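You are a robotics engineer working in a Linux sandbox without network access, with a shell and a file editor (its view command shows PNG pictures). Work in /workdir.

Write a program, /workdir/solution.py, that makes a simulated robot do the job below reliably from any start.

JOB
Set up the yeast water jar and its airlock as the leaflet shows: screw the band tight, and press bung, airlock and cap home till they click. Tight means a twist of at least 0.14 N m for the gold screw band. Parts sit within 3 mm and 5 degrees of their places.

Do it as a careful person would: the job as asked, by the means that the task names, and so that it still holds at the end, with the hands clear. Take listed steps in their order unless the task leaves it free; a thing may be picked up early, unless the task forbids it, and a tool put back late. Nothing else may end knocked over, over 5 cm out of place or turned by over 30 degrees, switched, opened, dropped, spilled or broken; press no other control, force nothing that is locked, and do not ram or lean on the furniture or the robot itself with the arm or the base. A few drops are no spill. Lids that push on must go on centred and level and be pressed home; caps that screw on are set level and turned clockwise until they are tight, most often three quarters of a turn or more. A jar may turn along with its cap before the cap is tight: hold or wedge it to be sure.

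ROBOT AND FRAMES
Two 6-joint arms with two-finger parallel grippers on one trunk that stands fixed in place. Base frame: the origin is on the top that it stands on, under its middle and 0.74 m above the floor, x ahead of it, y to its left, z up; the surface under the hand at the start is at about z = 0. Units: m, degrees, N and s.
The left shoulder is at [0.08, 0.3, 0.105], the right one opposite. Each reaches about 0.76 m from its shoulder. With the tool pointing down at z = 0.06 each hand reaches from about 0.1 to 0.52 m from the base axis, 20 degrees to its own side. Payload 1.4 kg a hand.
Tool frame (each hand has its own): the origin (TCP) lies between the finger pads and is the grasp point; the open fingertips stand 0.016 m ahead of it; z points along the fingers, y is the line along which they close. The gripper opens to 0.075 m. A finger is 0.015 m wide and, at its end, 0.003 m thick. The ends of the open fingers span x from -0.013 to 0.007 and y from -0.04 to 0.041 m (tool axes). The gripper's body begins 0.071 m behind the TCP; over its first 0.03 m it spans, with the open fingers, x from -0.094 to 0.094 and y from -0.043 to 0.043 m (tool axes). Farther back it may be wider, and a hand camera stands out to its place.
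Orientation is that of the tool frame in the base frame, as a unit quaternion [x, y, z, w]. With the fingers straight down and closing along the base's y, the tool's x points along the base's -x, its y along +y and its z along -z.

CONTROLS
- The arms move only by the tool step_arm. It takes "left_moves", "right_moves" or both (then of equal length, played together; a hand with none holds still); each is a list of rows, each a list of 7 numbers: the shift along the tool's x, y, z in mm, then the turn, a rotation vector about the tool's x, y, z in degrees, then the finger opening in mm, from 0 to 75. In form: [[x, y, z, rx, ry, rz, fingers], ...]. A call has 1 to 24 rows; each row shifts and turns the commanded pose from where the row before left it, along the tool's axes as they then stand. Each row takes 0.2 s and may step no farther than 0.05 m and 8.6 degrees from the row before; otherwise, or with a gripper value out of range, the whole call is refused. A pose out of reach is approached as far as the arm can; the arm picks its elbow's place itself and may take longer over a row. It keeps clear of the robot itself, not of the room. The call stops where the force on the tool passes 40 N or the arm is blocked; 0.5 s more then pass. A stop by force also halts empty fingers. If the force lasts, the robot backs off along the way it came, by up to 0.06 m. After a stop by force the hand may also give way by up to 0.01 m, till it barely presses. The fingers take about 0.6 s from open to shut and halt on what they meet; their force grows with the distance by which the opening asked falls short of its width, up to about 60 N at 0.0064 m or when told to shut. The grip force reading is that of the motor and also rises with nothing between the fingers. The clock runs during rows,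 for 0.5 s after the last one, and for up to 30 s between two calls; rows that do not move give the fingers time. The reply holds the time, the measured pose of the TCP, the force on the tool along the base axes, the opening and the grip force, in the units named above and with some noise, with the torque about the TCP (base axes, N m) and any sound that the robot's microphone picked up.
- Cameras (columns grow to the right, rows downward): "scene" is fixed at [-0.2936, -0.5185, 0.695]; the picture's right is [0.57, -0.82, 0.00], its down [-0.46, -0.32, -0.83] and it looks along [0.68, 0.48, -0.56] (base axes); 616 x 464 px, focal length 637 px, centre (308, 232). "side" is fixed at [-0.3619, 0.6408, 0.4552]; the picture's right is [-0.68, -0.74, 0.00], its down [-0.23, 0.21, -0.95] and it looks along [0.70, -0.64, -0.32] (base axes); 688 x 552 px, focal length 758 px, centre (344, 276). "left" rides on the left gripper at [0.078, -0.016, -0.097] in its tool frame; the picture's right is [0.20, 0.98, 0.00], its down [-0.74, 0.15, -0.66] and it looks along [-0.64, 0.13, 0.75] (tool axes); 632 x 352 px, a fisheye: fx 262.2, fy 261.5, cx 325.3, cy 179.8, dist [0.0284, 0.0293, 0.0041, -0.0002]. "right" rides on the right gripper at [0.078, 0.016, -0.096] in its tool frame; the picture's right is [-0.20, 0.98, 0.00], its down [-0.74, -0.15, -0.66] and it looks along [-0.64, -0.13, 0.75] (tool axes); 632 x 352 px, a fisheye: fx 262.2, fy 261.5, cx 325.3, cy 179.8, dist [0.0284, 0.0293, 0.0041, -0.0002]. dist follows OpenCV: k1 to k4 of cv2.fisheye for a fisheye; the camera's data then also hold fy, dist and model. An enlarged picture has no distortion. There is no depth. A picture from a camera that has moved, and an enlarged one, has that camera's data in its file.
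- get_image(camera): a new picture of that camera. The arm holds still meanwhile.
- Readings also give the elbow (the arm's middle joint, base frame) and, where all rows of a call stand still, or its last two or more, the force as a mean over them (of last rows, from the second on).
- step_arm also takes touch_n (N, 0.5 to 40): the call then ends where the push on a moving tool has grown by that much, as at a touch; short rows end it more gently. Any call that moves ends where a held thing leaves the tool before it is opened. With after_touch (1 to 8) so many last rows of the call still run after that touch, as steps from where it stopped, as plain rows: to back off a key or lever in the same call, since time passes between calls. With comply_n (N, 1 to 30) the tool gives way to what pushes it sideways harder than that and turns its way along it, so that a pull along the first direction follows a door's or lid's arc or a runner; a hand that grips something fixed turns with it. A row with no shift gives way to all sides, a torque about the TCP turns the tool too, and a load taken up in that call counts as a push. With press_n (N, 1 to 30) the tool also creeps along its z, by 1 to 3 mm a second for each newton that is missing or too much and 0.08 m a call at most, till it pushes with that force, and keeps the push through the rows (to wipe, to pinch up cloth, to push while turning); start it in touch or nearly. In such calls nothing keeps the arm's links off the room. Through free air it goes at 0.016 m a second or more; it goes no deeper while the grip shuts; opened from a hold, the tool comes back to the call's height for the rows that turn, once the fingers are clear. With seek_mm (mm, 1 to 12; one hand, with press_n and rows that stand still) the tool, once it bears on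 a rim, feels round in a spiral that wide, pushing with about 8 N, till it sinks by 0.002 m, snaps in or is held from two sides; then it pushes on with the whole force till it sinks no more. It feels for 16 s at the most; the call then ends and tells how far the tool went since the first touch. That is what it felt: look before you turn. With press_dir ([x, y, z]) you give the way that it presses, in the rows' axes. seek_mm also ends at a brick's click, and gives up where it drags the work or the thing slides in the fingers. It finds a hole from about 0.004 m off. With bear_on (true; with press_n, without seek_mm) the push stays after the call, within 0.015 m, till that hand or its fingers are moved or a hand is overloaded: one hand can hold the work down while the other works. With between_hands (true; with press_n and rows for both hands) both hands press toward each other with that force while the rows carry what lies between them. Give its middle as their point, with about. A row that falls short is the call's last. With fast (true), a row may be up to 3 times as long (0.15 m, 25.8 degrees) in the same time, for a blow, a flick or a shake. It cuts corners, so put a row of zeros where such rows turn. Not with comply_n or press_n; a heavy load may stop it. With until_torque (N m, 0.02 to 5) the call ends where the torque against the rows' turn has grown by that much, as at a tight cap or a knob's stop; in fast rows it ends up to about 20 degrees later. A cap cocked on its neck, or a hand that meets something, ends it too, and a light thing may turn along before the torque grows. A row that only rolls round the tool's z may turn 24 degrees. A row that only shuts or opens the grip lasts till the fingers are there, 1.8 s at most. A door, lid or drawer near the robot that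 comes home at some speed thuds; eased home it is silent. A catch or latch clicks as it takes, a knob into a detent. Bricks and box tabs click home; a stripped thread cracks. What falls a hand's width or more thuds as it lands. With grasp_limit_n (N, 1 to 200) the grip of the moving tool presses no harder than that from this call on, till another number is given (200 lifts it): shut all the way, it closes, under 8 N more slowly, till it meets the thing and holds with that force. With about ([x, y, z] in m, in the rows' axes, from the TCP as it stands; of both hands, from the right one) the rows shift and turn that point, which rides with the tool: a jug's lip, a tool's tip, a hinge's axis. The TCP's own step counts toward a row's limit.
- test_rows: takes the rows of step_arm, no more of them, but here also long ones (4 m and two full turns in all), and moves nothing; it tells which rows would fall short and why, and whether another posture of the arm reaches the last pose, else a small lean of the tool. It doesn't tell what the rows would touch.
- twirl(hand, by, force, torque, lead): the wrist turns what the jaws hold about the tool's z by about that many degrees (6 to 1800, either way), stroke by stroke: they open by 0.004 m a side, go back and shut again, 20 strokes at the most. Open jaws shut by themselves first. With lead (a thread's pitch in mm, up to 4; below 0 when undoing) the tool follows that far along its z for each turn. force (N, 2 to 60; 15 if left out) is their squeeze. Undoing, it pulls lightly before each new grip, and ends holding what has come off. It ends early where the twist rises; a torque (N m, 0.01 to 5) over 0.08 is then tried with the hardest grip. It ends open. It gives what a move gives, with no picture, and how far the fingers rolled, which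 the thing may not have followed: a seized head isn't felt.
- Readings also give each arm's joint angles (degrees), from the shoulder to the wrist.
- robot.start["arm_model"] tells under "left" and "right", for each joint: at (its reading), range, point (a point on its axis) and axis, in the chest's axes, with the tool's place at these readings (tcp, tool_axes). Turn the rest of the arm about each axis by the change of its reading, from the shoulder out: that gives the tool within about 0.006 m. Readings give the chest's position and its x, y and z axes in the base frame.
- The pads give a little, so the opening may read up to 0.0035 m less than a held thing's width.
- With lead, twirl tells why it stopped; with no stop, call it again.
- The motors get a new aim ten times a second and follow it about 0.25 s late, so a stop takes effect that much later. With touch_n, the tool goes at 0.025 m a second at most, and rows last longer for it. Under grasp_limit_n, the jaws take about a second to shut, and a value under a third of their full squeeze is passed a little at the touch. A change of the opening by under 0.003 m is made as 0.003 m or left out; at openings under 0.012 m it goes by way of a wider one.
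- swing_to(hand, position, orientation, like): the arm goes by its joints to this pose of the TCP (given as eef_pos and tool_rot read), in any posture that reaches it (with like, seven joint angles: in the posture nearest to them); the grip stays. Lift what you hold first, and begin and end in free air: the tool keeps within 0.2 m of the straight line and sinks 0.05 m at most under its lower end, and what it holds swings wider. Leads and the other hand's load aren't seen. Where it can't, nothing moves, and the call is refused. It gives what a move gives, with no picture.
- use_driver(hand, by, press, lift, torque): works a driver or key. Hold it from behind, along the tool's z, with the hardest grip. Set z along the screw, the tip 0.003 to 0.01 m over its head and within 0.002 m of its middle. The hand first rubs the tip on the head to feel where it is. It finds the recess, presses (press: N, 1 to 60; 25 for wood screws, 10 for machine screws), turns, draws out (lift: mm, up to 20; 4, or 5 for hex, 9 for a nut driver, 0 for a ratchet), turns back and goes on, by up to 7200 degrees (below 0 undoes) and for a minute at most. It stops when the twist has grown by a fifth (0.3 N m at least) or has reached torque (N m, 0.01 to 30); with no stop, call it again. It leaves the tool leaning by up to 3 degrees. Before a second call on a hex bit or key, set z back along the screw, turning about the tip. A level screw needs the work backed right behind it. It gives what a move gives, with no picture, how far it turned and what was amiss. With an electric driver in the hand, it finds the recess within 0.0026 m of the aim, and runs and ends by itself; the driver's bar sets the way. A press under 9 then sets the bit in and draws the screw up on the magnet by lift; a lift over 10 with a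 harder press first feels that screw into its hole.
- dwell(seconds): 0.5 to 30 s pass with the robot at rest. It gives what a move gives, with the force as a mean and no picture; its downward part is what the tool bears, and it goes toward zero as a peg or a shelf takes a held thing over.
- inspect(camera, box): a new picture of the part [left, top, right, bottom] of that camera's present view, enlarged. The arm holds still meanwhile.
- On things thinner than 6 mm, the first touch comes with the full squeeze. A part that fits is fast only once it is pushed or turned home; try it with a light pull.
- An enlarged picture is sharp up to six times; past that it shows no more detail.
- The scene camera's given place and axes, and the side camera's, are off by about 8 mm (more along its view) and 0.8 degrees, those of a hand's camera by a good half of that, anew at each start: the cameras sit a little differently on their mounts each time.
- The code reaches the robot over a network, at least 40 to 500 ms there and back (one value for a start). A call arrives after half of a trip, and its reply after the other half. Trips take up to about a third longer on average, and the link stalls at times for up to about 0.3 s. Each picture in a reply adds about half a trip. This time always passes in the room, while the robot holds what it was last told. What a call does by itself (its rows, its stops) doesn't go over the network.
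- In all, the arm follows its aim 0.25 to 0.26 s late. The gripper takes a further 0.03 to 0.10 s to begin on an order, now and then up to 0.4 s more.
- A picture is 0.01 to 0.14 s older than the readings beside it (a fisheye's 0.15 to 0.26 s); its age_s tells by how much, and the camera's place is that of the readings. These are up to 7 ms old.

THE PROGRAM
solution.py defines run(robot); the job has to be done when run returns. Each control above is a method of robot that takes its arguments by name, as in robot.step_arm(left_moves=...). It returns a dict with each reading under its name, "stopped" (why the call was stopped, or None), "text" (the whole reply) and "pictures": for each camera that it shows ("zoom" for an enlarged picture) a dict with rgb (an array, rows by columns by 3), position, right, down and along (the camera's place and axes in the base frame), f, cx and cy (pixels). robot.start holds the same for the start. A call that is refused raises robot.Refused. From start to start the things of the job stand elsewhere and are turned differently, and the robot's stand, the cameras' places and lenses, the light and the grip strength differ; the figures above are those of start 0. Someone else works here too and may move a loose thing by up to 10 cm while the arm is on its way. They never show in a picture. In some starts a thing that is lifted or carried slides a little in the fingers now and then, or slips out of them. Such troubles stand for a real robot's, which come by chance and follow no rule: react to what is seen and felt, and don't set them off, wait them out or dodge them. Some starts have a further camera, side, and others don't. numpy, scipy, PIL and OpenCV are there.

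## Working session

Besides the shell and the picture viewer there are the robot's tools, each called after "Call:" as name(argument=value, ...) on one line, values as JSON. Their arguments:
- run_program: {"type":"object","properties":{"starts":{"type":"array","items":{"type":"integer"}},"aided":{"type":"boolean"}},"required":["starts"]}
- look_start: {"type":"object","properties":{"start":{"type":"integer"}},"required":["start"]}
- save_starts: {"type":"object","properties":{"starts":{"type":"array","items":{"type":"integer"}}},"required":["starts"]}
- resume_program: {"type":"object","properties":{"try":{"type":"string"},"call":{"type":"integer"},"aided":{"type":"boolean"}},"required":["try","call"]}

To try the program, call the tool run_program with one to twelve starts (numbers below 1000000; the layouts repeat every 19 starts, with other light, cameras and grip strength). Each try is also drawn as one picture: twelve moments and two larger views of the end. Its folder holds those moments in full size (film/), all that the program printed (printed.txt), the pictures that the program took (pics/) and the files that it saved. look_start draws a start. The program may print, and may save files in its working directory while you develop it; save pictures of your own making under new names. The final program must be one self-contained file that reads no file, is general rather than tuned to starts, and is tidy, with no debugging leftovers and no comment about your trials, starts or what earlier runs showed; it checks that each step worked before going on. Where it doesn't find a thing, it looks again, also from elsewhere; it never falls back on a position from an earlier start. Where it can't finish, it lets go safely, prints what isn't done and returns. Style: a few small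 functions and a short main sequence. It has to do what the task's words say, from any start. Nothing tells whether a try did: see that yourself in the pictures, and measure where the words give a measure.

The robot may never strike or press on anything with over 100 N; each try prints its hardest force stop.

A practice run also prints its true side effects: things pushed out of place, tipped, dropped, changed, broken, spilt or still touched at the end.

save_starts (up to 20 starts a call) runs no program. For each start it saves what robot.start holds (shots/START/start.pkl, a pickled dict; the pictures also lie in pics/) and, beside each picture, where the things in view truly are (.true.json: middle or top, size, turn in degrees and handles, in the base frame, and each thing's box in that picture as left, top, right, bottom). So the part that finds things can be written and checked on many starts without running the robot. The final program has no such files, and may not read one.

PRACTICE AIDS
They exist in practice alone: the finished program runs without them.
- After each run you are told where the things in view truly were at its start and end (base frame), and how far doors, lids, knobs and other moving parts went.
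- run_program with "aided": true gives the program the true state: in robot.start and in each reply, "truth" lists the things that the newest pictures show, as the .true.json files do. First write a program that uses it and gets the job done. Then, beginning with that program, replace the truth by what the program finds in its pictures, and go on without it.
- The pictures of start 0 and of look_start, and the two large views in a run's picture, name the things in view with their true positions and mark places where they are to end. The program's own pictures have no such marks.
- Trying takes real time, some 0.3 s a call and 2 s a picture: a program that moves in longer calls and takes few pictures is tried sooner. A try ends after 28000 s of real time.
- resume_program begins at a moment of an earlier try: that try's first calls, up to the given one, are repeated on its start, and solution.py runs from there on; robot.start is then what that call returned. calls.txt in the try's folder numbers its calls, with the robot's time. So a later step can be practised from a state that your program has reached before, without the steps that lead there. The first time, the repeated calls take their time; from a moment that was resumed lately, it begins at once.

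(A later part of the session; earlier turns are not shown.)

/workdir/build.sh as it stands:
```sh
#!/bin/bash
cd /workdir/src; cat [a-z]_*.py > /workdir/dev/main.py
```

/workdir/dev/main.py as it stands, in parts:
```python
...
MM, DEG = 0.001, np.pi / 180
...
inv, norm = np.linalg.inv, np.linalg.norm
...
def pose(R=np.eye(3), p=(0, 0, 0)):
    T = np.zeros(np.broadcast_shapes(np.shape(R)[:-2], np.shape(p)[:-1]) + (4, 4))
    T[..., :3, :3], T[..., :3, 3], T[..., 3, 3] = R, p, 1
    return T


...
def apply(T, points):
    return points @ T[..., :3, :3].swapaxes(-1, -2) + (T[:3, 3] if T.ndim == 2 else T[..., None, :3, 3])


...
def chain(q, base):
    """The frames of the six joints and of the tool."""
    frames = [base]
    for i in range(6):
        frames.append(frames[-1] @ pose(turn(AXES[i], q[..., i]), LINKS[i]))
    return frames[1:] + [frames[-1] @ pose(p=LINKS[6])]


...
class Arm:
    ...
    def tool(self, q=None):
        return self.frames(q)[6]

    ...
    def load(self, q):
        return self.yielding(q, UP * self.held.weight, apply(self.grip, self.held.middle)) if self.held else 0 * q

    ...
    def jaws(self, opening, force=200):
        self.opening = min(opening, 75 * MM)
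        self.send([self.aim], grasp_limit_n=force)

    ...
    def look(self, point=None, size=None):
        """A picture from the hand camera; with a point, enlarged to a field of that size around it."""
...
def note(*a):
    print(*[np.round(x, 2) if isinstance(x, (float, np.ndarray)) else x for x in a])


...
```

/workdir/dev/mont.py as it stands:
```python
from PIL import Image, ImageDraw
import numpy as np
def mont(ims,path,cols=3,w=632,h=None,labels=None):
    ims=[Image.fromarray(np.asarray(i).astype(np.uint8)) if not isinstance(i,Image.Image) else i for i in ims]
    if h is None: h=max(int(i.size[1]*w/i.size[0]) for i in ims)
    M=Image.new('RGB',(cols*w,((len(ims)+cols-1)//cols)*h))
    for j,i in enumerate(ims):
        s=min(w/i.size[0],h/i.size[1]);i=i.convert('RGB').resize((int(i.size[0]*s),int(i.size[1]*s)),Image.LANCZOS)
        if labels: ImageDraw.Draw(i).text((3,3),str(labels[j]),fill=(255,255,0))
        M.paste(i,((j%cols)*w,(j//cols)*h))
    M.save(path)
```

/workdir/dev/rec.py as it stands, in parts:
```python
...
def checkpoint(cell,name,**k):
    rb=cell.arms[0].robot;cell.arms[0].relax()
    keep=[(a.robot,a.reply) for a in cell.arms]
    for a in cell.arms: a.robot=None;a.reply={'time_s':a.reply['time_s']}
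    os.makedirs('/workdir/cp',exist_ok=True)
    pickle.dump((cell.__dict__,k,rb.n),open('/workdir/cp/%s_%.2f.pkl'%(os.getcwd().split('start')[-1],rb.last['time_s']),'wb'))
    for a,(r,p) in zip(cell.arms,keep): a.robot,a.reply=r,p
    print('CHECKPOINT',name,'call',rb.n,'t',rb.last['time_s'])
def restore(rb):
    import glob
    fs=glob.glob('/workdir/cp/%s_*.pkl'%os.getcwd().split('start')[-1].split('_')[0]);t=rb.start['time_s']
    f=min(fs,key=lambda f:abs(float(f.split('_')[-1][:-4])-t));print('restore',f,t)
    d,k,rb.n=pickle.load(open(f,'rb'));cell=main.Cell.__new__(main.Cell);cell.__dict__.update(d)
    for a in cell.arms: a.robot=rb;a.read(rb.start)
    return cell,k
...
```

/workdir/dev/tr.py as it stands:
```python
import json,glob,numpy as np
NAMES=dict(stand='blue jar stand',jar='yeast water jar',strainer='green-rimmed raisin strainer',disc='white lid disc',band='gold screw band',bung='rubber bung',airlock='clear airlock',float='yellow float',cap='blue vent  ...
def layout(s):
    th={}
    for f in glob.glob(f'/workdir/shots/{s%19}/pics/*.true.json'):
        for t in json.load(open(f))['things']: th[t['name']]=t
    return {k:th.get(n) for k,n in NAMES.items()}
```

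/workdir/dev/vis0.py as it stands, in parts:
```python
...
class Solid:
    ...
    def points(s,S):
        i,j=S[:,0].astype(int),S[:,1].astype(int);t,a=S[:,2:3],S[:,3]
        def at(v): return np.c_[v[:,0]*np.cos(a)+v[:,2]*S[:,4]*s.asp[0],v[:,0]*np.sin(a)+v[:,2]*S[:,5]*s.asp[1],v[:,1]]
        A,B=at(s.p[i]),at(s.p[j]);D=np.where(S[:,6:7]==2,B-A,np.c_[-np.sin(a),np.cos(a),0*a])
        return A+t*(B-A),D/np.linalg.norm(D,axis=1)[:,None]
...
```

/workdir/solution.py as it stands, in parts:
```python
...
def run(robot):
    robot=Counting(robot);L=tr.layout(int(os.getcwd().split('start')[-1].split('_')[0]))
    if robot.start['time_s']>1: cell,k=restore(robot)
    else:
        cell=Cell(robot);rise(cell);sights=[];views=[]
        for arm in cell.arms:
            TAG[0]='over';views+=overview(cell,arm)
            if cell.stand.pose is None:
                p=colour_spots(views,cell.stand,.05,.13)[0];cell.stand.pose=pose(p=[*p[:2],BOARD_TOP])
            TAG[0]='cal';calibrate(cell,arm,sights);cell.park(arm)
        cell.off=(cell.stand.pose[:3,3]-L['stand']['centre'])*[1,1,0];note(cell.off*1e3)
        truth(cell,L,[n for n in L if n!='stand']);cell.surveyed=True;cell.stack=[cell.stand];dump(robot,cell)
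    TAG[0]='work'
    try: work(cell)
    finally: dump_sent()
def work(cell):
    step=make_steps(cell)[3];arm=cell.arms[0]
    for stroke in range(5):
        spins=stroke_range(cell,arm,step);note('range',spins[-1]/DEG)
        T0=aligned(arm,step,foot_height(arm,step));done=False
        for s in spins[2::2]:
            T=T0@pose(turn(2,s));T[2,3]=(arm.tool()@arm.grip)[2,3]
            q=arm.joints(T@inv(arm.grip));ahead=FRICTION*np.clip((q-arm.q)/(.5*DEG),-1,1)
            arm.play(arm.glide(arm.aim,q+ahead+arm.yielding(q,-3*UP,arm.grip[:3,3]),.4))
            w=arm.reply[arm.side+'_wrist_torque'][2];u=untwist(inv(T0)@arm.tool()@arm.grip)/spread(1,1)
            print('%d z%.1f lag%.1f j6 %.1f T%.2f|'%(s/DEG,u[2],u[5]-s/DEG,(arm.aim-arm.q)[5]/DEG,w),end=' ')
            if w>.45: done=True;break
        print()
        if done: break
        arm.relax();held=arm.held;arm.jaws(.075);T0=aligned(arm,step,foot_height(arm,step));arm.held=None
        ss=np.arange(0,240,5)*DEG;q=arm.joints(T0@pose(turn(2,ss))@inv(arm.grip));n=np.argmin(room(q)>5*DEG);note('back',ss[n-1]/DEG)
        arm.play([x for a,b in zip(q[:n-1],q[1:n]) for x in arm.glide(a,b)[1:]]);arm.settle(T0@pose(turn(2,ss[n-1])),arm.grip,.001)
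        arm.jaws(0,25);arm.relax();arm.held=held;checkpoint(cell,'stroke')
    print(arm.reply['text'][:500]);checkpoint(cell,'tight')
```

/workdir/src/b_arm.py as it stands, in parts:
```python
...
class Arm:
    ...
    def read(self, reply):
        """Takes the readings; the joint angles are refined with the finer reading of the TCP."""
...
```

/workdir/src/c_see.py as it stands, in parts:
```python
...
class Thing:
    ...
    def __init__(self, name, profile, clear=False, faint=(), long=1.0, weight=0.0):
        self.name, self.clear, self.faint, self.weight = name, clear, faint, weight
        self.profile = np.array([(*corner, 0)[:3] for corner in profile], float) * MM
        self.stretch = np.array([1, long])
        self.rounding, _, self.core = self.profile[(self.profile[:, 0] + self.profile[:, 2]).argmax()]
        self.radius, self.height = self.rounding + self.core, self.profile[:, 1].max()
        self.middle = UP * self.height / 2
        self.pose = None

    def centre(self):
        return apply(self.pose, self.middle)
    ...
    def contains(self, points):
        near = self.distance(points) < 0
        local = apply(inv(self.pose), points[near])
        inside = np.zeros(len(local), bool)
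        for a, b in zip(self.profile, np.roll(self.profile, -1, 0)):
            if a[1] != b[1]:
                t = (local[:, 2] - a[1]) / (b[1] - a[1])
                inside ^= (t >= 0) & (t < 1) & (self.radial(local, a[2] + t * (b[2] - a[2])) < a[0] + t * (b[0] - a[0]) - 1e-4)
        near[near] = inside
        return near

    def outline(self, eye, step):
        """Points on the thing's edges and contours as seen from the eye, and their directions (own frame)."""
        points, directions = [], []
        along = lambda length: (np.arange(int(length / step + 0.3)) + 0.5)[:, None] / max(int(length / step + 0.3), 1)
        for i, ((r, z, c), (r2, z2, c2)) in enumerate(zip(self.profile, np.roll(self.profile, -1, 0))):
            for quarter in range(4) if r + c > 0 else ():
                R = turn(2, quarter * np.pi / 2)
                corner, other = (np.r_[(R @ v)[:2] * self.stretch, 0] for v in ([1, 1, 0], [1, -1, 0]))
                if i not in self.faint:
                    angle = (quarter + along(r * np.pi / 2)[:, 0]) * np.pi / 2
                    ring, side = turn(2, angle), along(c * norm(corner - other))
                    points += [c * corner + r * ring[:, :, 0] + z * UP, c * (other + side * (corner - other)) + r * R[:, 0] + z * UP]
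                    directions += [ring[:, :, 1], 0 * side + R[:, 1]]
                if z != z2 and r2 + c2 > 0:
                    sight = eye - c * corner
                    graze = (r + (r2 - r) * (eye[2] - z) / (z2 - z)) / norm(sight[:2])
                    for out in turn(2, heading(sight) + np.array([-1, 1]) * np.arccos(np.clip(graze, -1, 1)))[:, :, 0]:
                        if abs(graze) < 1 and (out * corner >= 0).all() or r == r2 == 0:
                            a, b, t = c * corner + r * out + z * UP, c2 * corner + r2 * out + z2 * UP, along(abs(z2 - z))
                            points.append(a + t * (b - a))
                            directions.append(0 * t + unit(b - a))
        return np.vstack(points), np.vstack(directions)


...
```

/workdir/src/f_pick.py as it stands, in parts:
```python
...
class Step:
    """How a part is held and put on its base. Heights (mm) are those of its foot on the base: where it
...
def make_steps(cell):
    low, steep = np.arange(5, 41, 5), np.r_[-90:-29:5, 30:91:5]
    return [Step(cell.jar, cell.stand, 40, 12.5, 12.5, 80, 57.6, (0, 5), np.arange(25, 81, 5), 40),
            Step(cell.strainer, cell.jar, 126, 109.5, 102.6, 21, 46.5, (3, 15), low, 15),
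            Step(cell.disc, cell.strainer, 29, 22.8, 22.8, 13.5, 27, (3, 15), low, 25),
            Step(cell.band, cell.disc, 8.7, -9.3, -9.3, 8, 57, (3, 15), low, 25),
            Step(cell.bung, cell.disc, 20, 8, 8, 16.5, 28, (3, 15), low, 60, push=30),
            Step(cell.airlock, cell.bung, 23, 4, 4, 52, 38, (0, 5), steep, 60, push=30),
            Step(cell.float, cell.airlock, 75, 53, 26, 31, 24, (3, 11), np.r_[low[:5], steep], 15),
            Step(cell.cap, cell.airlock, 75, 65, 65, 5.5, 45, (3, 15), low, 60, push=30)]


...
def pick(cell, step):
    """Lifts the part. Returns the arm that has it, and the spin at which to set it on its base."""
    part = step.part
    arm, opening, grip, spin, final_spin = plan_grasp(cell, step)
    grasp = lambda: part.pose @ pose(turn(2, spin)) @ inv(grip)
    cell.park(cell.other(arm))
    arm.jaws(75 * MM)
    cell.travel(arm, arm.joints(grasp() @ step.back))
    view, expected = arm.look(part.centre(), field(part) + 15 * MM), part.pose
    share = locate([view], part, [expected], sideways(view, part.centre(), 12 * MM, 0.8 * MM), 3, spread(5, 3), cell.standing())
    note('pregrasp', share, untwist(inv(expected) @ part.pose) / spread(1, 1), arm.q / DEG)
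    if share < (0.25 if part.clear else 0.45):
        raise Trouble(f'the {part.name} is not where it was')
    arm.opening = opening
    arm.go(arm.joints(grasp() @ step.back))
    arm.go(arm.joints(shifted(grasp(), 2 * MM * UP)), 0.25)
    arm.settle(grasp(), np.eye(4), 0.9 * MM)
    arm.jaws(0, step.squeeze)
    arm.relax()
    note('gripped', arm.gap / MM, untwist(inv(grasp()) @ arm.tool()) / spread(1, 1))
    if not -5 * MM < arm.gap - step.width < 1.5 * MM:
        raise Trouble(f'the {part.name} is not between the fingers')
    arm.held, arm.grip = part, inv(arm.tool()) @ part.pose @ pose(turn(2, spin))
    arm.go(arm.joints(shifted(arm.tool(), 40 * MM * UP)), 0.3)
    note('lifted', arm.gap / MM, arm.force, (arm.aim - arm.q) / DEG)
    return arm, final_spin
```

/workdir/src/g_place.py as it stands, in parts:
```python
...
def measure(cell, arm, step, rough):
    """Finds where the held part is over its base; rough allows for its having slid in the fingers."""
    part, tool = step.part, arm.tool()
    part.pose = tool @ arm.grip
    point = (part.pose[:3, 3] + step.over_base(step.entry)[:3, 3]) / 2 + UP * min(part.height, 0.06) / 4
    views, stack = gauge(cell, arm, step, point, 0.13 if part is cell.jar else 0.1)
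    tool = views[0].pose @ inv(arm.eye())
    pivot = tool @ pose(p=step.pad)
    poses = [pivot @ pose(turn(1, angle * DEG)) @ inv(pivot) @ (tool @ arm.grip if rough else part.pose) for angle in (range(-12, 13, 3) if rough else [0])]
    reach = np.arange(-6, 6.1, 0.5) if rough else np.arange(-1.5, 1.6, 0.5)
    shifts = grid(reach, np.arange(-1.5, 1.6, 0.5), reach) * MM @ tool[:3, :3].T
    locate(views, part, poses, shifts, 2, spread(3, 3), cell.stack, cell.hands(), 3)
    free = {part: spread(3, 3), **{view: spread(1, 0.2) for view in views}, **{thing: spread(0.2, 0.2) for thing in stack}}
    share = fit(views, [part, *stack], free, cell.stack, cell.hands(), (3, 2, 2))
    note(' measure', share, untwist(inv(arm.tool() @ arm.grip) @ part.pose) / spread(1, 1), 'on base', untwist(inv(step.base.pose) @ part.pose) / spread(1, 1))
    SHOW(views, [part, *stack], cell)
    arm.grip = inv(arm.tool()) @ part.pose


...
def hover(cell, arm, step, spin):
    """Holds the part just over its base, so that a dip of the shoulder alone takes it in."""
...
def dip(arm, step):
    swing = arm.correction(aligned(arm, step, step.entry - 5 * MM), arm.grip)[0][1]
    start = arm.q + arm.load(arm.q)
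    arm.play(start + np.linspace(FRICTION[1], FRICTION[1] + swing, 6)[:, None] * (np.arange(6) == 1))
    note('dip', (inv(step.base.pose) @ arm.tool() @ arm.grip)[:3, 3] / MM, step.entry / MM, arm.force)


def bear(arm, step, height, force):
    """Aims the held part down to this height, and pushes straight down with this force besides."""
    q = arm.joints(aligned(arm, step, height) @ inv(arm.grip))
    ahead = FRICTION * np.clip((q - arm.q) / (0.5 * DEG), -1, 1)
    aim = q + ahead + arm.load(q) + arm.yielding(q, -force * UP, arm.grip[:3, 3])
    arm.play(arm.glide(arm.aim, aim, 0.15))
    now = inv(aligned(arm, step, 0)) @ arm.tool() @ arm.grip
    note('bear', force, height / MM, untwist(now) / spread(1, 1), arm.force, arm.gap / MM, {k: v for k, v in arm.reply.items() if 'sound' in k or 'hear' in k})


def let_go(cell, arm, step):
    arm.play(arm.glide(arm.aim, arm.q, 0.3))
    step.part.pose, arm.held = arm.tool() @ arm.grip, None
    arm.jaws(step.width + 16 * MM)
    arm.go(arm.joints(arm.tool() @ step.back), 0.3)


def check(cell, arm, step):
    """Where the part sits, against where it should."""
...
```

Call:
resume_program(try="015_start57", call=269, aided=true)

```text
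start 57: the program ran to its end; ended at 667 s after 103 calls; force stops 0; side effects: yj band is still touched; picture: runs/017_start57/film.png
truly, at the start (base frame, m): blue jar stand middle [0.335, 0.037, 0.032], turned 177.0 degrees; yeast water jar middle [0.444, 0.188, 0.075], turned 178.0 degrees; green-rimmed raisin strainer middle [0.225, 0.233, 0.027], turned -21.0 degrees; white lid disc middle [0.31, 0.33, 0.022], turned -90.0 degrees; yellow float middle [0.25, -0.186, 0.03], turned -43.0 degrees; gold screw band middle [0.385, 0.278, 0.022], turned -8.0 degrees; rubber bung middle [0.212, 0.076, 0.024], turned -100.0 degrees; clear airlock middle [0.344, -0.156, 0.031], turned 12.0 degrees; blue vent cap middle [0.344, -0.229, 0.018], turned -39.0 degrees; airlock rest middle [0.41, -0.095, 0.023], turned -90.0 degrees; airlock board middle [0.37, 0.07, 0.006], turned -90.0 degrees; airlock leaflet middle [0.645, -0.17, 0.133], turned -90.0 degrees; napkin middle [0.548, -0.566, 0.026], its own corners [[0.475, -0.494, 0.001], [0.531, -0.618, 0.001], [0.5, -0.659, 0.01], [0.69, -0.5, 0.003]], 23% lying open; dark trug handle middle [0.425, 0.69, 0.008], turned -90.0 degrees; trug middle [0.593, 0.667, 0.065], turned -93.0 degrees
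truly, at the end (base frame, m): blue jar stand middle [0.335, 0.037, 0.032], turned 176.0 degrees; yeast water jar middle [0.335, 0.037, 0.087], turned 174.0 degrees; green-rimmed raisin strainer middle [0.335, 0.037, 0.141], turned -85.0 degrees; white lid disc middle [0.335, 0.037, 0.159], turned -145.0 degrees; yellow float middle [0.25, -0.186, 0.03], turned -43.0 degrees; gold screw band middle [0.335, 0.037, 0.151], turned 168.0 degrees; rubber bung middle [0.212, 0.076, 0.024], turned -100.0 degrees; clear airlock middle [0.344, -0.156, 0.031], turned 12.0 degrees; blue vent cap middle [0.344, -0.229, 0.018], turned -39.0 degrees; airlock board middle [0.37, 0.07, 0.006], turned -90.0 degrees; airlock rest middle [0.41, -0.095, 0.023], turned -90.0 degrees; airlock leaflet middle [0.645, -0.17, 0.133], turned -90.0 degrees; napkin middle [0.548, -0.566, 0.026], its own corners [[0.475, -0.494, 0.001], [0.531, -0.618, 0.001], [0.5, -0.659, 0.01], [0.69, -0.5, 0.003]], 23% lying open
0.9 j6 1.7 T0.07| -110 z-1.9 lag0.9 j6 1.6 T0.11| -119 z-1.8 lag1.3 j6 2.0 T0.09| -130 z-2.0 lag1.1 j6 1.7 T0.08| -140 z-2.1 lag1.0 j6 1.6 T0.08| 
back 140.0
  settle 3.24
  nudge [-0.91  0.92 -1.06  1.3  -1.07 -2.44] [-0.82  0.66 -0.64  1.08 -0.99 -2.1 ] [1.15 1.98 2.1  1.56 1.93 2.27]
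  settle 1.11
  nudge [ 0.   -0.05  0.   -0.18  0.1  -0.22] [ 0.28 -0.22  0.02 -0.44  0.22 -0.21] [1.15 2.35 2.1  0.71 1.18 2.28]
  settle 1.0
  nudge [ 0.    0.06  0.    0.2   0.05 -0.02] [ 0.02 -0.02  0.36  0.17  0.09  0.01] [1.15 2.23 2.1  1.57 1.15 2.28]
  settle 1.29
  nudge [ 0.   -0.14  0.   -0.21 -0.04  0.04] [ 0.02 -0.22 -0.03 -0.21 -0.11  0.1 ] [1.15 2.3  2.1  0.71 1.89 2.28]
  settle 0.58
CHECKPOINT stroke call 343 t 613.9
range -145.0
-10 z-0.5 lag0.7 j6 1.6 T0.05| -20 z-0.7 lag0.9 j6 1.8 T0.10| -29 z-0.9 lag0.4 j6 1.2 T0.07| -40 z-1.1 lag0.6 j6 1.5 T0.06| -50 z-1.0 lag0.7 j6 1.6 T0.04| -59 z-1.4 lag0.8 j6 1.7 T0.06| -70 z-1.3 lag0.8 j6 1.6 T0.10| -80 z-1.1 lag0.5 j6 1.4 T0.08| -90 z-1.8 lag0.7 j6 1.6 T0.08| -100 z-1.9 lag0.8 j6 1.5 T0.06| -110 z-2.0 lag1.1 j6 1.9 T0.08| -119 z-1.9 lag1.0 j6 1.6 T0.06| -130 z-2.2 lag1.2 j6 1.9 T0.09| -140 z-2.3 lag1.7 j6 2.6 T0.18| 
back 140.0
  settle 4.25
  nudge [-1.06  0.93 -1.03  1.01 -1.09 -1.9 ] [-0.76  1.3  -1.04  1.06 -0.98 -1.81] [1.33 2.01 2.09 1.54 1.96 2.34]
  settle 2.82
  nudge [ 0.   -0.43  0.   -0.14  0.47  0.18] [ 0.16 -0.26 -0.01 -0.07  0.37  0.41] [1.33 2.4  2.09 0.75 1.21 1.41]
  settle 1.76
  nudge [ 0.   -0.26  0.   -0.12  0.26 -0.07] [ 0.04 -0.09  0.01 -0.1   0.18  0.  ] [1.33 2.5  2.09 0.76 1.26 2.4 ]
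  settle 1.05
  nudge [ 0.   -0.17  0.   -0.02  0.08 -0.07] [-0.04 -0.33  0.01  0.03  0.12 -0.1 ] [1.33 2.4  2.09 0.76 1.24 2.38]
  settle 1.04
  nudge [ 0.    0.17  0.   -0.02 -0.04 -0.07] [ 0.09  0.35  0.02 -0.01  0.01 -0.2 ] [1.33 1.91 2.09 0.76 1.96 2.3 ]
  settle 0.57
CHECKPOINT stroke call 369 t 661.8
range -150.0
-10 z-0.8 lag0.9 j6 1.8 T0.31| -20 z-1.0 lag2.7 j6 3.7 T0.70| 
time_s: 665.5
left_eef_pos: [0.3309, 0.0347, 0.1635]
left_tool_rot: [-0.103, 0.963, 0.004, 0.248]
left_contact_force: [0.0, -3.6, 5.4]
left_wrist_torque: [0.26, 0.1, 0.7]
left_finger_gap: 0.0564
left_grip_force: 24.0
left_joint angles: [49.3, 13.3, 0.0, 81.5, 68.3, 113.5, 57.9]
left_elbow: [0.1131, 0.2391, 0.362]
right_eef_pos: [0.2457, -0.4844, 0.252]
right_tool_rot: [0.366, 0.899, -0.088, 0.223]
right_contact_force: [-0.1, -0.2, -0.8]
right_wrist_torque: [0.0, 0.01, 0.02]
right_finger_gap: 0.0
CHECKPOINT tight call 372 t 666.6
```

```bash
cd /workdir && sed -i 's/8.7, -9.3, -9.3, 8, 57/8.7, -8.3, -8.3, 8, 57/' src/f_pick.py && sed -i "s/^\( *\)note('  nudge'.*/\1pass/; s/^\( *\)note('  settle'.*/\1pass/" src/b_arm.py && sed -i "s/{k: v for k, v in arm.reply.items() if 'sound' in k or 'hear' in k})/[l for l in arm.reply['text'].split('\\\\n') if not l.startswith(('left', 'right', 'chest', 'time'))])/" src/g_place.py && ./build.sh && python3 - <<'E'
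s=open('/workdir/solution.py').read()
a=s.index("def work(")
s=s[:a]+'''def work(cell):
    steps=make_steps(cell);step=steps[3];arm=cell.arms[0]
    let_go(cell,arm,step);check(cell,arm,step);cell.stack.append(step.part)
    for step in steps[4:]:
        checkpoint(cell,step.part.name)
        arm,spin=pick(cell,step)
        hover(cell,arm,step,spin)
        dip(arm,step)
        bear(arm,step,step.release,0)
        for F in (3,6,10,14,18,22,26,30) if step.push else ():
            bear(arm,step,step.release,F)
            if 'click' in arm.reply['text']: break
        let_go(cell,arm,step);check(cell,arm,step);cell.stack.append(step.part)
    checkpoint(cell,'end')
'''
open('/workdir/solution.py','w').write(s)
E
```

```text
(no output)
```

Call:
resume_program(try="017_start57", call=372, aided=true)

```text
start 57: the program crashed; ended at 702 s after 23 calls; force stops 0; side effects: yj bung is still touched; picture: runs/018_start57/film.png
truly, at the start (base frame, m): blue jar stand middle [0.335, 0.037, 0.032], turned 177.0 degrees; yeast water jar middle [0.444, 0.188, 0.075], turned 178.0 degrees; green-rimmed raisin strainer middle [0.225, 0.233, 0.027], turned -21.0 degrees; white lid disc middle [0.31, 0.33, 0.022], turned -90.0 degrees; yellow float middle [0.25, -0.186, 0.03], turned -43.0 degrees; gold screw band middle [0.385, 0.278, 0.022], turned -8.0 degrees; rubber bung middle [0.212, 0.076, 0.024], turned -100.0 degrees; clear airlock middle [0.344, -0.156, 0.031], turned 12.0 degrees; blue vent cap middle [0.344, -0.229, 0.018], turned -39.0 degrees; airlock rest middle [0.41, -0.095, 0.023], turned -90.0 degrees; airlock board middle [0.37, 0.07, 0.006], turned -90.0 degrees; airlock leaflet middle [0.645, -0.17, 0.133],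 turned -90.0 degrees; napkin middle [0.548, -0.566, 0.026], its own corners [[0.475, -0.494, 0.001], [0.531, -0.618, 0.001], [0.5, -0.659, 0.01], [0.69, -0.5, 0.003]], 23% lying open; dark trug handle middle [0.425, 0.69, 0.008], turned -90.0 degrees; trug middle [0.593, 0.667, 0.065], turned -93.0 degrees
truly, at the end (base frame, m): blue jar stand middle [0.335, 0.037, 0.032], turned 176.0 degrees; yeast water jar middle [0.335, 0.037, 0.087], turned 174.0 degrees; green-rimmed raisin strainer middle [0.335, 0.037, 0.141], turned -85.0 degrees; white lid disc middle [0.335, 0.037, 0.159], turned -145.0 degrees; yellow float middle [0.25, -0.186, 0.03], turned -43.0 degrees; gold screw band middle [0.335, 0.037, 0.151], turned 168.0 degrees; rubber bung middle [0.211, 0.074, 0.025], turned -106.0 degrees; clear airlock middle [0.344, -0.156, 0.031], turned 12.0 degrees; blue vent cap middle [0.344, -0.229, 0.018], turned -39.0 degrees; airlock board middle [0.37, 0.07, 0.006], turned -90.0 degrees; airlock rest middle [0.41, -0.095, 0.023], turned -90.0 degrees; napkin middle [0.548, -0.566, 0.026], its own corners [[0.475, -0.494, 0.001], [0.531, -0.618, 0.001], [0.5, -0.659, 0.01], [0.69, -0.5, 0.003]], 23% lying open
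restore /workdir/cp/57_666.60.pkl 666.6
 gauge left [-0.48  0.48 -0.5 ] [0.47 0.93 0.86]
 gauge right [ 5.78 -4.44 -6.7 ] [0. 0. 0.]
check band [0.76 0.5  0.95 0.85] [ 0.25  0.08 -1.02  0.24  0.45  0.01]
  -> show00
CHECKPOINT bung call 380 t 677.3
plan bung 5.41 left 44.0 25.0
pregrasp 0.58 [-0.53  0.63 -1.22 -0.65  1.08 -0.04] [-53.81 -19.26 128.68  44.32   5.13   9.05]
gripped 15.6 [-0.39 -0.19  0.18  0.19 -0.33 -0.05]
Traceback (most recent call last):
  File "solution.py", line 22, in run
    try: work(cell)
         ~~~~^^^^^^
  File "solution.py", line 29, in work
    arm,spin=pick(cell,step)
             ~~~~^^^^^^^^^^^
  File "/workdir/dev/main.py", line 900, in pick
    raise Trouble(f'the {part.name} is not between the fingers')
main.Trouble: the bung is not between the fingers
```

```bash
cd /workdir && ls runs/018_start57/pics | tail -4; ls runs/018_start57/film | tail -3; python3 - <<'E'
s=open('/workdir/solution.py').read()
a=s.index("def work(")
s=s[:a]+'''def work(cell):
    from mont import mont
    arm=cell.arms[0];ims=[];P=apply(arm.tool(),np.array([0,0,.015]))
    for F in (60,5,10,15,20,30,40):
        if F<60: arm.jaws(.04);arm.jaws(0,F)
        ims.append(arm.look(P,.07).rgb);note(F,arm.gap*1e3,arm.reply['left_grip_force'])
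    mont(ims,'/workdir/pics/w.png',cols=4,w=400,h=400)
'''
s=s.replace("cell,k=restore(robot)","cell,k=restore(robot);[setattr(a,'aim',a.q.copy()) for a in cell.arms];cell.arms[0].opening=0")
open('/workdir/solution.py','w').write(s)
E
tail -2 runs/018_start57/calls.txt
```

```text
434_zoom.json
434_zoom.png
439_zoom.json
439_zoom.png
09_693s.png
10_693s.png
11_702s.png
394 700.5 s step_arm
395 701.6 s step_arm
```

Call:
resume_program(try="018_start57", call=395, aided=true)

```text
start 57: the program ran to its end; ended at 734 s after 26 calls; force stops 0; side effects: yj bung is still touched; picture: runs/019_start57/film.png
truly, at the start (base frame, m): blue jar stand middle [0.335, 0.037, 0.032], turned 177.0 degrees; yeast water jar middle [0.444, 0.188, 0.075], turned 178.0 degrees; green-rimmed raisin strainer middle [0.225, 0.233, 0.027], turned -21.0 degrees; white lid disc middle [0.31, 0.33, 0.022], turned -90.0 degrees; yellow float middle [0.25, -0.186, 0.03], turned -43.0 degrees; gold screw band middle [0.385, 0.278, 0.022], turned -8.0 degrees; rubber bung middle [0.212, 0.076, 0.024], turned -100.0 degrees; clear airlock middle [0.344, -0.156, 0.031], turned 12.0 degrees; blue vent cap middle [0.344, -0.229, 0.018], turned -39.0 degrees; airlock rest middle [0.41, -0.095, 0.023], turned -90.0 degrees; airlock board middle [0.37, 0.07, 0.006], turned -90.0 degrees; airlock leaflet middle [0.645, -0.17, 0.133], turned -90.0 degrees; napkin middle [0.548, -0.566, 0.026], its own corners [[0.475, -0.494, 0.001], [0.531, -0.618, 0.001], [0.5, -0.659, 0.01], [0.69, -0.5, 0.003]], 23% lying open; dark trug handle middle [0.425, 0.69, 0.008], turned -90.0 degrees; trug middle [0.593, 0.667, 0.065], turned -93.0 degrees
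truly, at the end (base frame, m): blue jar stand middle [0.335, 0.037, 0.032], turned 176.0 degrees; yeast water jar middle [0.335, 0.037, 0.087], turned 174.0 degrees; green-rimmed raisin strainer middle [0.335, 0.037, 0.141], turned -85.0 degrees; white lid disc middle [0.335, 0.037, 0.159], turned -145.0 degrees; yellow float middle [0.25, -0.186, 0.03], turned -43.0 degrees; gold screw band middle [0.335, 0.037, 0.151], turned 168.0 degrees; rubber bung middle [0.216, 0.077, 0.024], turned -107.0 degrees; clear airlock middle [0.344, -0.156, 0.031], turned 12.0 degrees; blue vent cap middle [0.344, -0.229, 0.018], turned -39.0 degrees; airlock board middle [0.37, 0.07, 0.006], turned -90.0 degrees; airlock rest middle [0.41, -0.095, 0.023], turned -90.0 degrees; napkin middle [0.548, -0.566, 0.026], its own corners [[0.475, -0.494, 0.001], [0.531, -0.618, 0.001], [0.5, -0.659, 0.01], [0.69, -0.5, 0.003]], 23% lying open
restore /workdir/cp/57_677.30.pkl 701.6
60 15.6 59.8
5 24.7 4.6
10 23.1 7.2
15 21.8 11.1
20 20.3 16.1
30 18.5 26.1
40 17.4 32.9
```

View /workdir/pics/w.png

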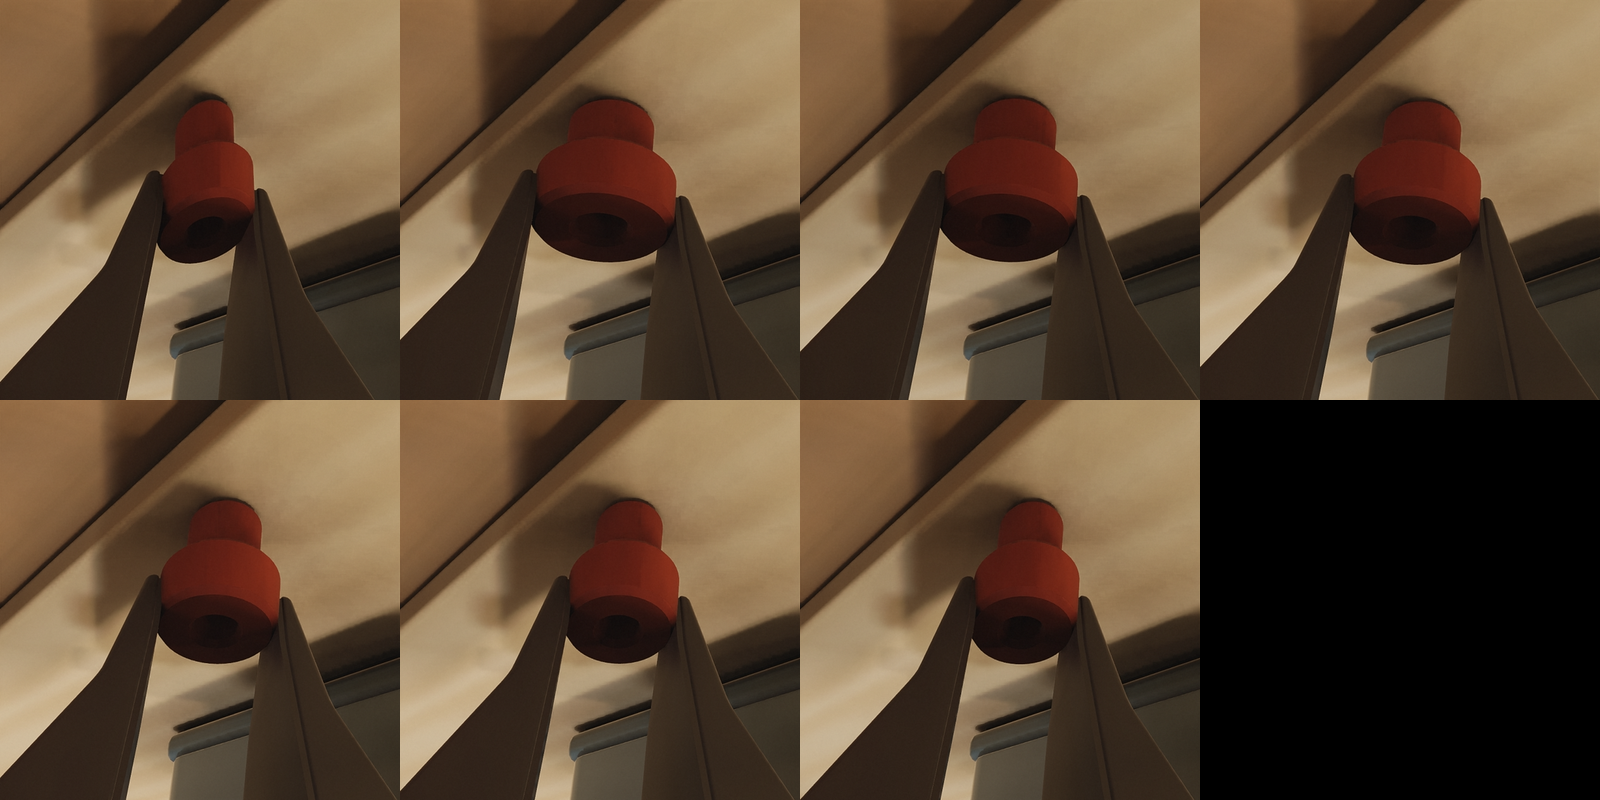

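```bash
cd /workdir && python3 - <<'E'
s=open('src/c_see.py').read()
s=s.replace("""        self.pose = None

    def centre""","""        self.pose, self.squash = None, np.ones(3)

    def centre""")
s=s.replace("local = apply(inv(self.pose), points[near])","local = apply(inv(self.pose), points[near]) / self.squash")
s=s.replace("        points, directions = [], []\n","        points, directions, eye = [], [], eye / self.squash\n")
s=s.replace("return np.vstack(points), np.vstack(directions)","return np.vstack(points) * self.squash, np.vstack(directions) * self.squash")
open('src/c_see.py','w').write(s)
s=open('src/f_pick.py').read()
s=s.replace("low, 60, push=30),\n            Step(cell.airlock","low, 8, push=30),\n            Step(cell.airlock").replace("steep, 60, push","steep, 15, push").replace("low, 60, push=30)]","low, 15, push=30)]")
s=s.replace("if not -5 * MM < arm.gap - step.width < 1.5 * MM:","if not -7 * MM < arm.gap - step.width < 1.5 * MM:")
open('src/f_pick.py','w').write(s)
s=open('src/g_place.py').read()
s=s.replace("""    part.pose = tool @ arm.grip
""","""    part.pose, part.squash[1] = tool @ arm.grip, min(1, (arm.gap + 1.5 * MM) / step.width)
""").replace("step.part.pose, arm.held = arm.tool() @ arm.grip, None","step.part.pose, step.part.squash[1], arm.held = arm.tool() @ arm.grip, 1, None")
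open('src/g_place.py','w').write(s)
s=open('/workdir/solution.py').read()
s=s.replace(";[setattr(a,'aim',a.q.copy()) for a in cell.arms];cell.arms[0].opening=0",";[setattr(t,'squash',np.ones(3)) for t in cell.things.values()]")
a=s.index("def work(")
s=s[:a]+'''def work(cell):
    steps=make_steps(cell)
    for i,step in enumerate(steps[len(cell.stack)-1:]):
        if i: checkpoint(cell,step.part.name)
        arm,spin=pick(cell,step)
        hover(cell,arm,step,spin)
        dip(arm,step)
        bear(arm,step,step.release,0)
        if step.push:
            bear(arm,step,step.release,3);arm.jaws(0,60 if step.part is not cell.bung else 30)
            for F in (6,10,14,18,22,26,30):
                bear(arm,step,step.release,F)
                if 'click' in arm.reply['text']: break
        let_go(cell,arm,step);check(cell,arm,step);cell.stack.append(step.part)
    checkpoint(cell,'end')
'''
open('/workdir/solution.py','w').write(s)
E
./build.sh
```

```text
(no output)
```

Call:
resume_program(try="018_start57", call=380, aided=true)

```text
start 57: the program crashed; ended at 957 s after 162 calls; force stops 0; side effects: yj lock is still touched; picture: runs/020_start57/film.png
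truly, at the start (base frame, m): blue jar stand middle [0.335, 0.037, 0.032], turned 177.0 degrees; yeast water jar middle [0.444, 0.188, 0.075], turned 178.0 degrees; green-rimmed raisin strainer middle [0.225, 0.233, 0.027], turned -21.0 degrees; white lid disc middle [0.31, 0.33, 0.022], turned -90.0 degrees; yellow float middle [0.25, -0.186, 0.03], turned -43.0 degrees; gold screw band middle [0.385, 0.278, 0.022], turned -8.0 degrees; rubber bung middle [0.212, 0.076, 0.024], turned -100.0 degrees; clear airlock middle [0.344, -0.156, 0.031], turned 12.0 degrees; blue vent cap middle [0.344, -0.229, 0.018], turned -39.0 degrees; airlock rest middle [0.41, -0.095, 0.023], turned -90.0 degrees; airlock board middle [0.37, 0.07, 0.006], turned -90.0 degrees; airlock leaflet middle [0.645, -0.17, 0.133], turned -90.0 degrees; napkin middle [0.548, -0.566, 0.026], its own corners [[0.475, -0.494, 0.001], [0.531, -0.618, 0.001], [0.5, -0.659, 0.01], [0.69, -0.5, 0.003]], 23% lying open; dark trug handle middle [0.425, 0.69, 0.008], turned -90.0 degrees; trug middle [0.593, 0.667, 0.065], turned -93.0 degrees
truly, at the end (base frame, m): blue jar stand middle [0.336, 0.037, 0.032], turned 176.0 degrees; yeast water jar middle [0.336, 0.036, 0.087], turned 176.0 degrees; green-rimmed raisin strainer middle [0.337, 0.036, 0.14], turned -84.0 degrees; white lid disc middle [0.337, 0.035, 0.159], turned -144.0 degrees; yellow float middle [0.25, -0.186, 0.03], turned -43.0 degrees; gold screw band middle [0.336, 0.036, 0.151], turned 170.0 degrees; rubber bung middle [0.337, 0.035, 0.168], turned -81.0 degrees; clear airlock middle [0.338, 0.035, 0.199], turned 115.0 degrees; blue vent cap middle [0.344, -0.229, 0.018], turned -39.0 degrees; airlock board middle [0.37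, 0.07, 0.006], turned -90.0 degrees; airlock rest middle [0.41, -0.095, 0.023], turned -90.0 degrees; airlock leaflet middle [0.645, -0.17, 0.133], turned -90.0 degrees
0
pregrasp 0.47 [-1.61 -0.67  4.26 -0.16 -0.21 -0.02] [-71.59  41.45  60.03  63.23 -17.1   96.24]
gripped 36.8 [ 1.2   0.72 -1.7  -0.68 -0.41  0.  ]
lifted 36.8 [-0.5  0.2 -1.2] [ 0.03 -1.7  -2.26  1.67  0.05  0.07]
 gauge left [-0.41 -0.44 -0.6 ] [0.37 0.64 0.35]
 gauge right [-2.06  1.6  -0.99] [0.56 0.72 0.38]
 measure [0.46 0.75 0.7  0.43] [-3.58  0.   -0.54  0.84 -0.83  0.06] on base [-4.3   2.21 35.77  1.31 -0.4   0.05]
  -> show06
 gauge left [-0.91 -1.07 -0.6 ] [0.2  0.38 0.28]
 gauge right [-3.28  2.63 -0.99] [0.21 0.73 0.42]
 measure [0.43 0.49 0.57 0.47] [-1.12 -1.11  0.31  0.48 -0.47  0.56] on base [ 1.12 -1.04 23.21  0.02  0.1  -0.05]
  -> show07
 gauge left [-0.4  -0.45 -0.6 ] [0.13 0.47 0.33]
 gauge right [-2.64  2.14 -0.59] [0.46 0.68 0.37]
 measure [0.47 0.59 0.6  0.45] [ 0.28  0.81 -0.34 -0.39  0.35  0.83] on base [ 0.79  0.72 22.77  0.23  0.87  0.73]
  -> show08
 gauge left [-0.4  -0.45 -0.6 ] [0.38 0.7  0.44]
 gauge right [-2.03  1.62 -0.59] [0.82 0.7  0.43]
 measure [0.49 0.77 0.72 0.46] [ 0.02  0.37  0.25 -0.11  0.16 -0.3 ] on base [ 0.51  1.09 22.47 -0.05  1.21  0.41]
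  -> show09
 gauge left [-0.62 -0.78 -1.4 ] [0.4  0.49 0.36]
 gauge right [-2.61  2.18 -0.2 ] [0.47 0.66 0.49]
 measure [0.45 0.58 0.67 0.45] [-0.98 -0.49 -0.29 -0.31  1.16  0.12] on base [ 0.05 -0.02 13.78 -0.58  1.97  0.27]
  -> show10
dip [-0.05 -0.02 13.54] 23.0 [ 0.3 -0.6 -0.2]
bear 0 4.0 [-0.    0.77  5.59 -0.29 -0.32 -0.  ] [ 1.  -0.5  1.6] 36.7 []
bear 3 4.0 [-0.44  0.66  3.96 -0.3  -0.19 -0.  ] [-0.5  1.5  3.6] 36.7 []
bear 6 4.0 [-0.61 -0.9   3.6  -0.3  -0.12 -0.  ] [-1.8  1.4  5.8] 36.1 []
bear 10 4.0 [-1.73 -0.98 -1.49 -0.34  0.96  0.  ] [-2.4  1.3  9. ] 36.1 []
Traceback (most recent call last):
  File "solution.py", line 22, in run
    try: work(cell)
         ~~~~^^^^^^
  File "solution.py", line 35, in work
    bear(arm,step,step.release,F)
    ~~~~^^^^^^^^^^^^^^^^^^^^^^^^^
  File "/workdir/dev/main.py", line 991, in bear
    arm.play(arm.glide(arm.aim, aim, 0.15))
    ~~~~~~~~^^^^^^^^^^^^^^^^^^^^^^^^^^^^^^^
  File "/workdir/dev/main.py", line 220, in play
    raise Trouble(f'the {self.side} arm stopped: {stop}')
main.Trouble: the left arm stopped: stopped in row 6 (left hand): the arm was blocked; the commanded pose is now the measured one
```

```bash
cd /workdir/runs/020_start57 && head -c 4200 printed.txt; python3 - <<'E'
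import sys,pickle;sys.path.insert(0,'/workdir/dev')
from mont import *
from PIL import Image
from rec import *
from main import *
mont([Image.open('show%02d.png'%i) for i in (1,5,6,10)],'/workdir/pics/w.png',cols=2,w=1000,h=500)
S=pickle.load(open('sent.pkl','rb'))
for s in S[-3:]:
    B=pose(p=[.06,.3,.105]);T=chain(s['q'],B)[6];A=chain(s['aims'],B)[6];print(len(A),(s['aims'][-1]-s['q'])/DEG,norm(A[:,:3,3]-T[:3,3],axis=1)*1e3,s['force'])
print(S[-1]['text'][:400])
E
```

```text
restore /workdir/cp/57_677.30.pkl 677.3
plan bung 5.41 left 44.0 25.0
pregrasp 0.6 [-0.66  0.74 -1.   -0.61  1.07  0.02] [-53.66 -19.12 128.55  44.43   5.1    8.95]
gripped 24.1 [ 0.09  0.54 -0.02  0.91  0.03 -0.36]
lifted 24.1 [-0.6 -0.8 -2. ] [-0.45 -0.97 -1.44  1.19  0.07  0.15]
 gauge left [-0.92 -0.53 -0.48] [0.   0.75 0.52]
 gauge right [-1.67  1.43 -0.2 ] [0.31 0.56 0.56]
 measure [0.53 0.59 0.85 0.69] [-2.11 -0.73  1.74  0.63 -0.27 -0.53] on base [-0.76  4.24 32.72  0.69  0.19 -0.33]
  -> show00
 gauge left [-0.57  0.23 -0.82] [0.23 0.28 0.65]
 gauge right [-1.93  1.74  0.2 ] [0.28 0.37 0.69]
 measure [0.51 0.52 0.83 0.7 ] [-0.55  0.04  0.13 -1.7  -0.55 -0.01] on base [-0.59  0.55 19.85 -2.4   0.06 -0.48]
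  -> show01
 gauge left [-1.59 -1.03 -0.82] [0.2  0.72 0.62]
 gauge right [-1.97  1.69 -0.2 ] [0.42 0.78 0.73]
 measure [0.51 0.56 0.8  0.7 ] [ 0.1  -1.04  0.11  0.65  0.13  0.07] on base [ 0.01 -1.53 19.85 -0.08  0.22 -0.55]
  -> show02
 gauge left [-1.08 -0.4  -0.82] [0.3  0.82 0.67]
 gauge right [-1.93  1.74  0.2 ] [0.6  0.82 0.73]
 measure [0.51 0.59 0.8  0.7 ] [-0.08  0.61 -0.34 -0.35  0.43  0.11] on base [-0.02  0.71 19.63  0.14  0.6  -0.4 ]
  -> show03
 gauge left [-0.65 -0.24 -0.49] [0.2  0.81 0.67]
 gauge right [-1.89  1.79  0.59] [0.56 0.8  0.72]
 measure [0.54 0.56 0.81 0.7 ] [0.09 0.42 0.32 0.19 0.07 0.02] on base [-0.03  1.01 19.47  0.07  0.72 -0.61]
  -> show04
dip [-0.06  1.08 19.46] 20.0 [-0.4  0.2 -1. ]
bear 0 8.0 [ 0.23  0.75 16.01  0.07 -1.24  0.  ] [ 1.1 -0.9  5.7] 27.3 []
bear 3 8.0 [-0.03  0.78 12.81  0.05 -0.88  0.  ] [-0.9  1.4  7. ] 27.3 []
bear 6 8.0 [ 0.11  0.8  12.26  0.04 -0.83  0.  ] [-0.6  0.9  8.7] 26.8 []
bear 10 8.0 [-0.09  0.81 10.95  0.03 -0.56  0.  ] [-1.5  1.4 11.2] 26.8 []
bear 14 8.0 [-0.27  0.87  5.85 -0.02  0.41  0.  ] [-0.7 -1.4 14.8] 26.7 ['heard: snap']
bear 18 8.0 [-1.48  0.81  5.44 -0.03  0.67  0.  ] [-0.3 -1.  16.4] 26.7 []
bear 22 8.0 [-2.95  0.76  3.57 -0.06  1.07  0.  ] [ 1.4 -0.1 19.2] 26.7 []
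bear 26 8.0 [-2.76  0.77  3.57 -0.06  1.09  0.  ] [-0.1 -0.2 21.3] 26.7 []
bear 30 8.0 [-3.62  0.78 -0.   -0.09  1.71  0.  ] [ 0.5 -1.4 24.1] 26.7 []
 gauge left [-1.71  0.17 -1.7 ] [0.3  0.14 0.63]
 gauge right [-2.42  1.79 -1.38] [0.31 0.6  0.32]
check bung [0.45 0.45 0.43 0.49] [ 0.36  1.05 -0.44  1.16  1.58 -0.  ]
  -> show05
CHECKPOINT airlock call 454 t 804.0
plan airlock 4.64 left 54.0 70.0
pregrasp 0.47 [-1.61 -0.67  4.26 -0.16 -0.21 -0.02] [-71.59  41.45  60.03  63.23 -17.1   96.24]
gripped 36.8 [ 1.2   0.72 -1.7  -0.68 -0.41  0.  ]
lifted 36.8 [-0.5  0.2 -1.2] [ 0.03 -1.7  -2.26  1.67  0.05  0.07]
 gauge left [-0.41 -0.44 -0.6 ] [0.37 0.64 0.35]
 gauge right [-2.06  1.6  -0.99] [0.56 0.72 0.38]
 measure [0.46 0.75 0.7  0.43] [-3.58  0.   -0.54  0.84 -0.83  0.06] on base [-4.3   2.21 35.77  1.31 -0.4   0.05]
  -> show06
 gauge left [-0.91 -1.07 -0.6 ] [0.2  0.38 0.28]
 gauge right [-3.28  2.63 -0.99] [0.21 0.73 0.42]
 measure [0.43 0.49 0.57 0.47] [-1.12 -1.11  0.31  0.48 -0.47  0.56] on base [ 1.12 -1.04 23.21  0.02  0.1  -0.05]
  -> show07
 gauge left [-0.4  -0.45 -0.6 ] [0.13 0.47 0.33]
 gauge right [-2.64  2.14 -0.59] [0.46 0.68 0.37]
 measure [0.47 0.59 0.6  0.45] [ 0.28  0.81 -0.34 -0.39  0.35  0.83] on base [ 0.79  0.72 22.77  0.23  0.87  0.73]
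  -> show08
 gauge left [-0.4  -0.45 -0.6 ] [0.38 0.7  0.44]
 gauge right [-2.03  1.62 -0.59] [0.82 0.7  0.43]
 measure [0.49 0.77 0.72 0.46] [ 0.02  0.37  0.25 -0.11  0.16 -0.3 ] on base [ 0.51  1.09 22.47 -0.05  1.21  0.41]
  -> show09
 gauge left [-0.62 -0.78 -1.4 ] [0.4  0.49 0.36]
 gauge right [-2.61  2.18 -0.2 ] [0.47 0.66 0.49]
 measure [0.45 0.58 0.67 0.45] [-0.98 -0.49 -0.29 -0.31  1.16  0.12] on base [ 0.05 -0.02 13.78 -0.58  1.97  0.27]
  -> show10
dip [-0.05 -0.02 13.54] 23.0 [ 0.3 -0.6 -0.2]
bear 0 4.0 [-0.    0.77  5.59 -0.29 -0.32 -0.  ] [ 1.  -0.5  1.6] 36.7 []
bear 3 4.0 [-0.44  0.66  3.96 -0.3  -0.19 -0.  ] [-0.5  1.5  3.6] 36.7 []
bear 6 4.0 [-0.61 -0.9   3.6  -0.3  -0.12 -0.  ] [-1.8  1.4  5.8] 36.1 []
bear 10 4.0 [-1.73 -0.98 -1.49 -0.34  0.96  0.  ] [-2.4  1.3  9. ] 36.1 []
Traceback (most recent call last):
7 [-0.27  2.73  2.45 12.15 -0.55  0.6 ] [51.29 57.21 63.11 68.98 74.82 80.64 83.54] [-2.4  1.3  9. ]
6 [ 0.04  3.2   3.97 16.36 -0.47  0.67] [ 92.24  97.27 102.29 107.3  112.3  114.8 ] [-1.5  0.8  1.6]
time_s: 957.3
left_eef_pos: [0.3346, 0.0368, 0.2228]
left_tool_rot: [0.329, 0.741, -0.233, 0.537]
left_contact_force: [-1.5, 0.8, 1.6]
left_wrist_torque: [0.02, 0.05, 0.0]
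left_finger_gap: 0.0361
left_grip_force: 58.0
left_joint angles: [41.7, -23.6, 0.0, 128.8, 3.2, 84.6, -2.2]
left_elbow: [-0.0038, 0.357, 0.3469]
right_eef_pos: [0.2383, -0.0419, 0.2649]
right_tool_rot: [-0.472, 0.719, 0.226, 0.4
```

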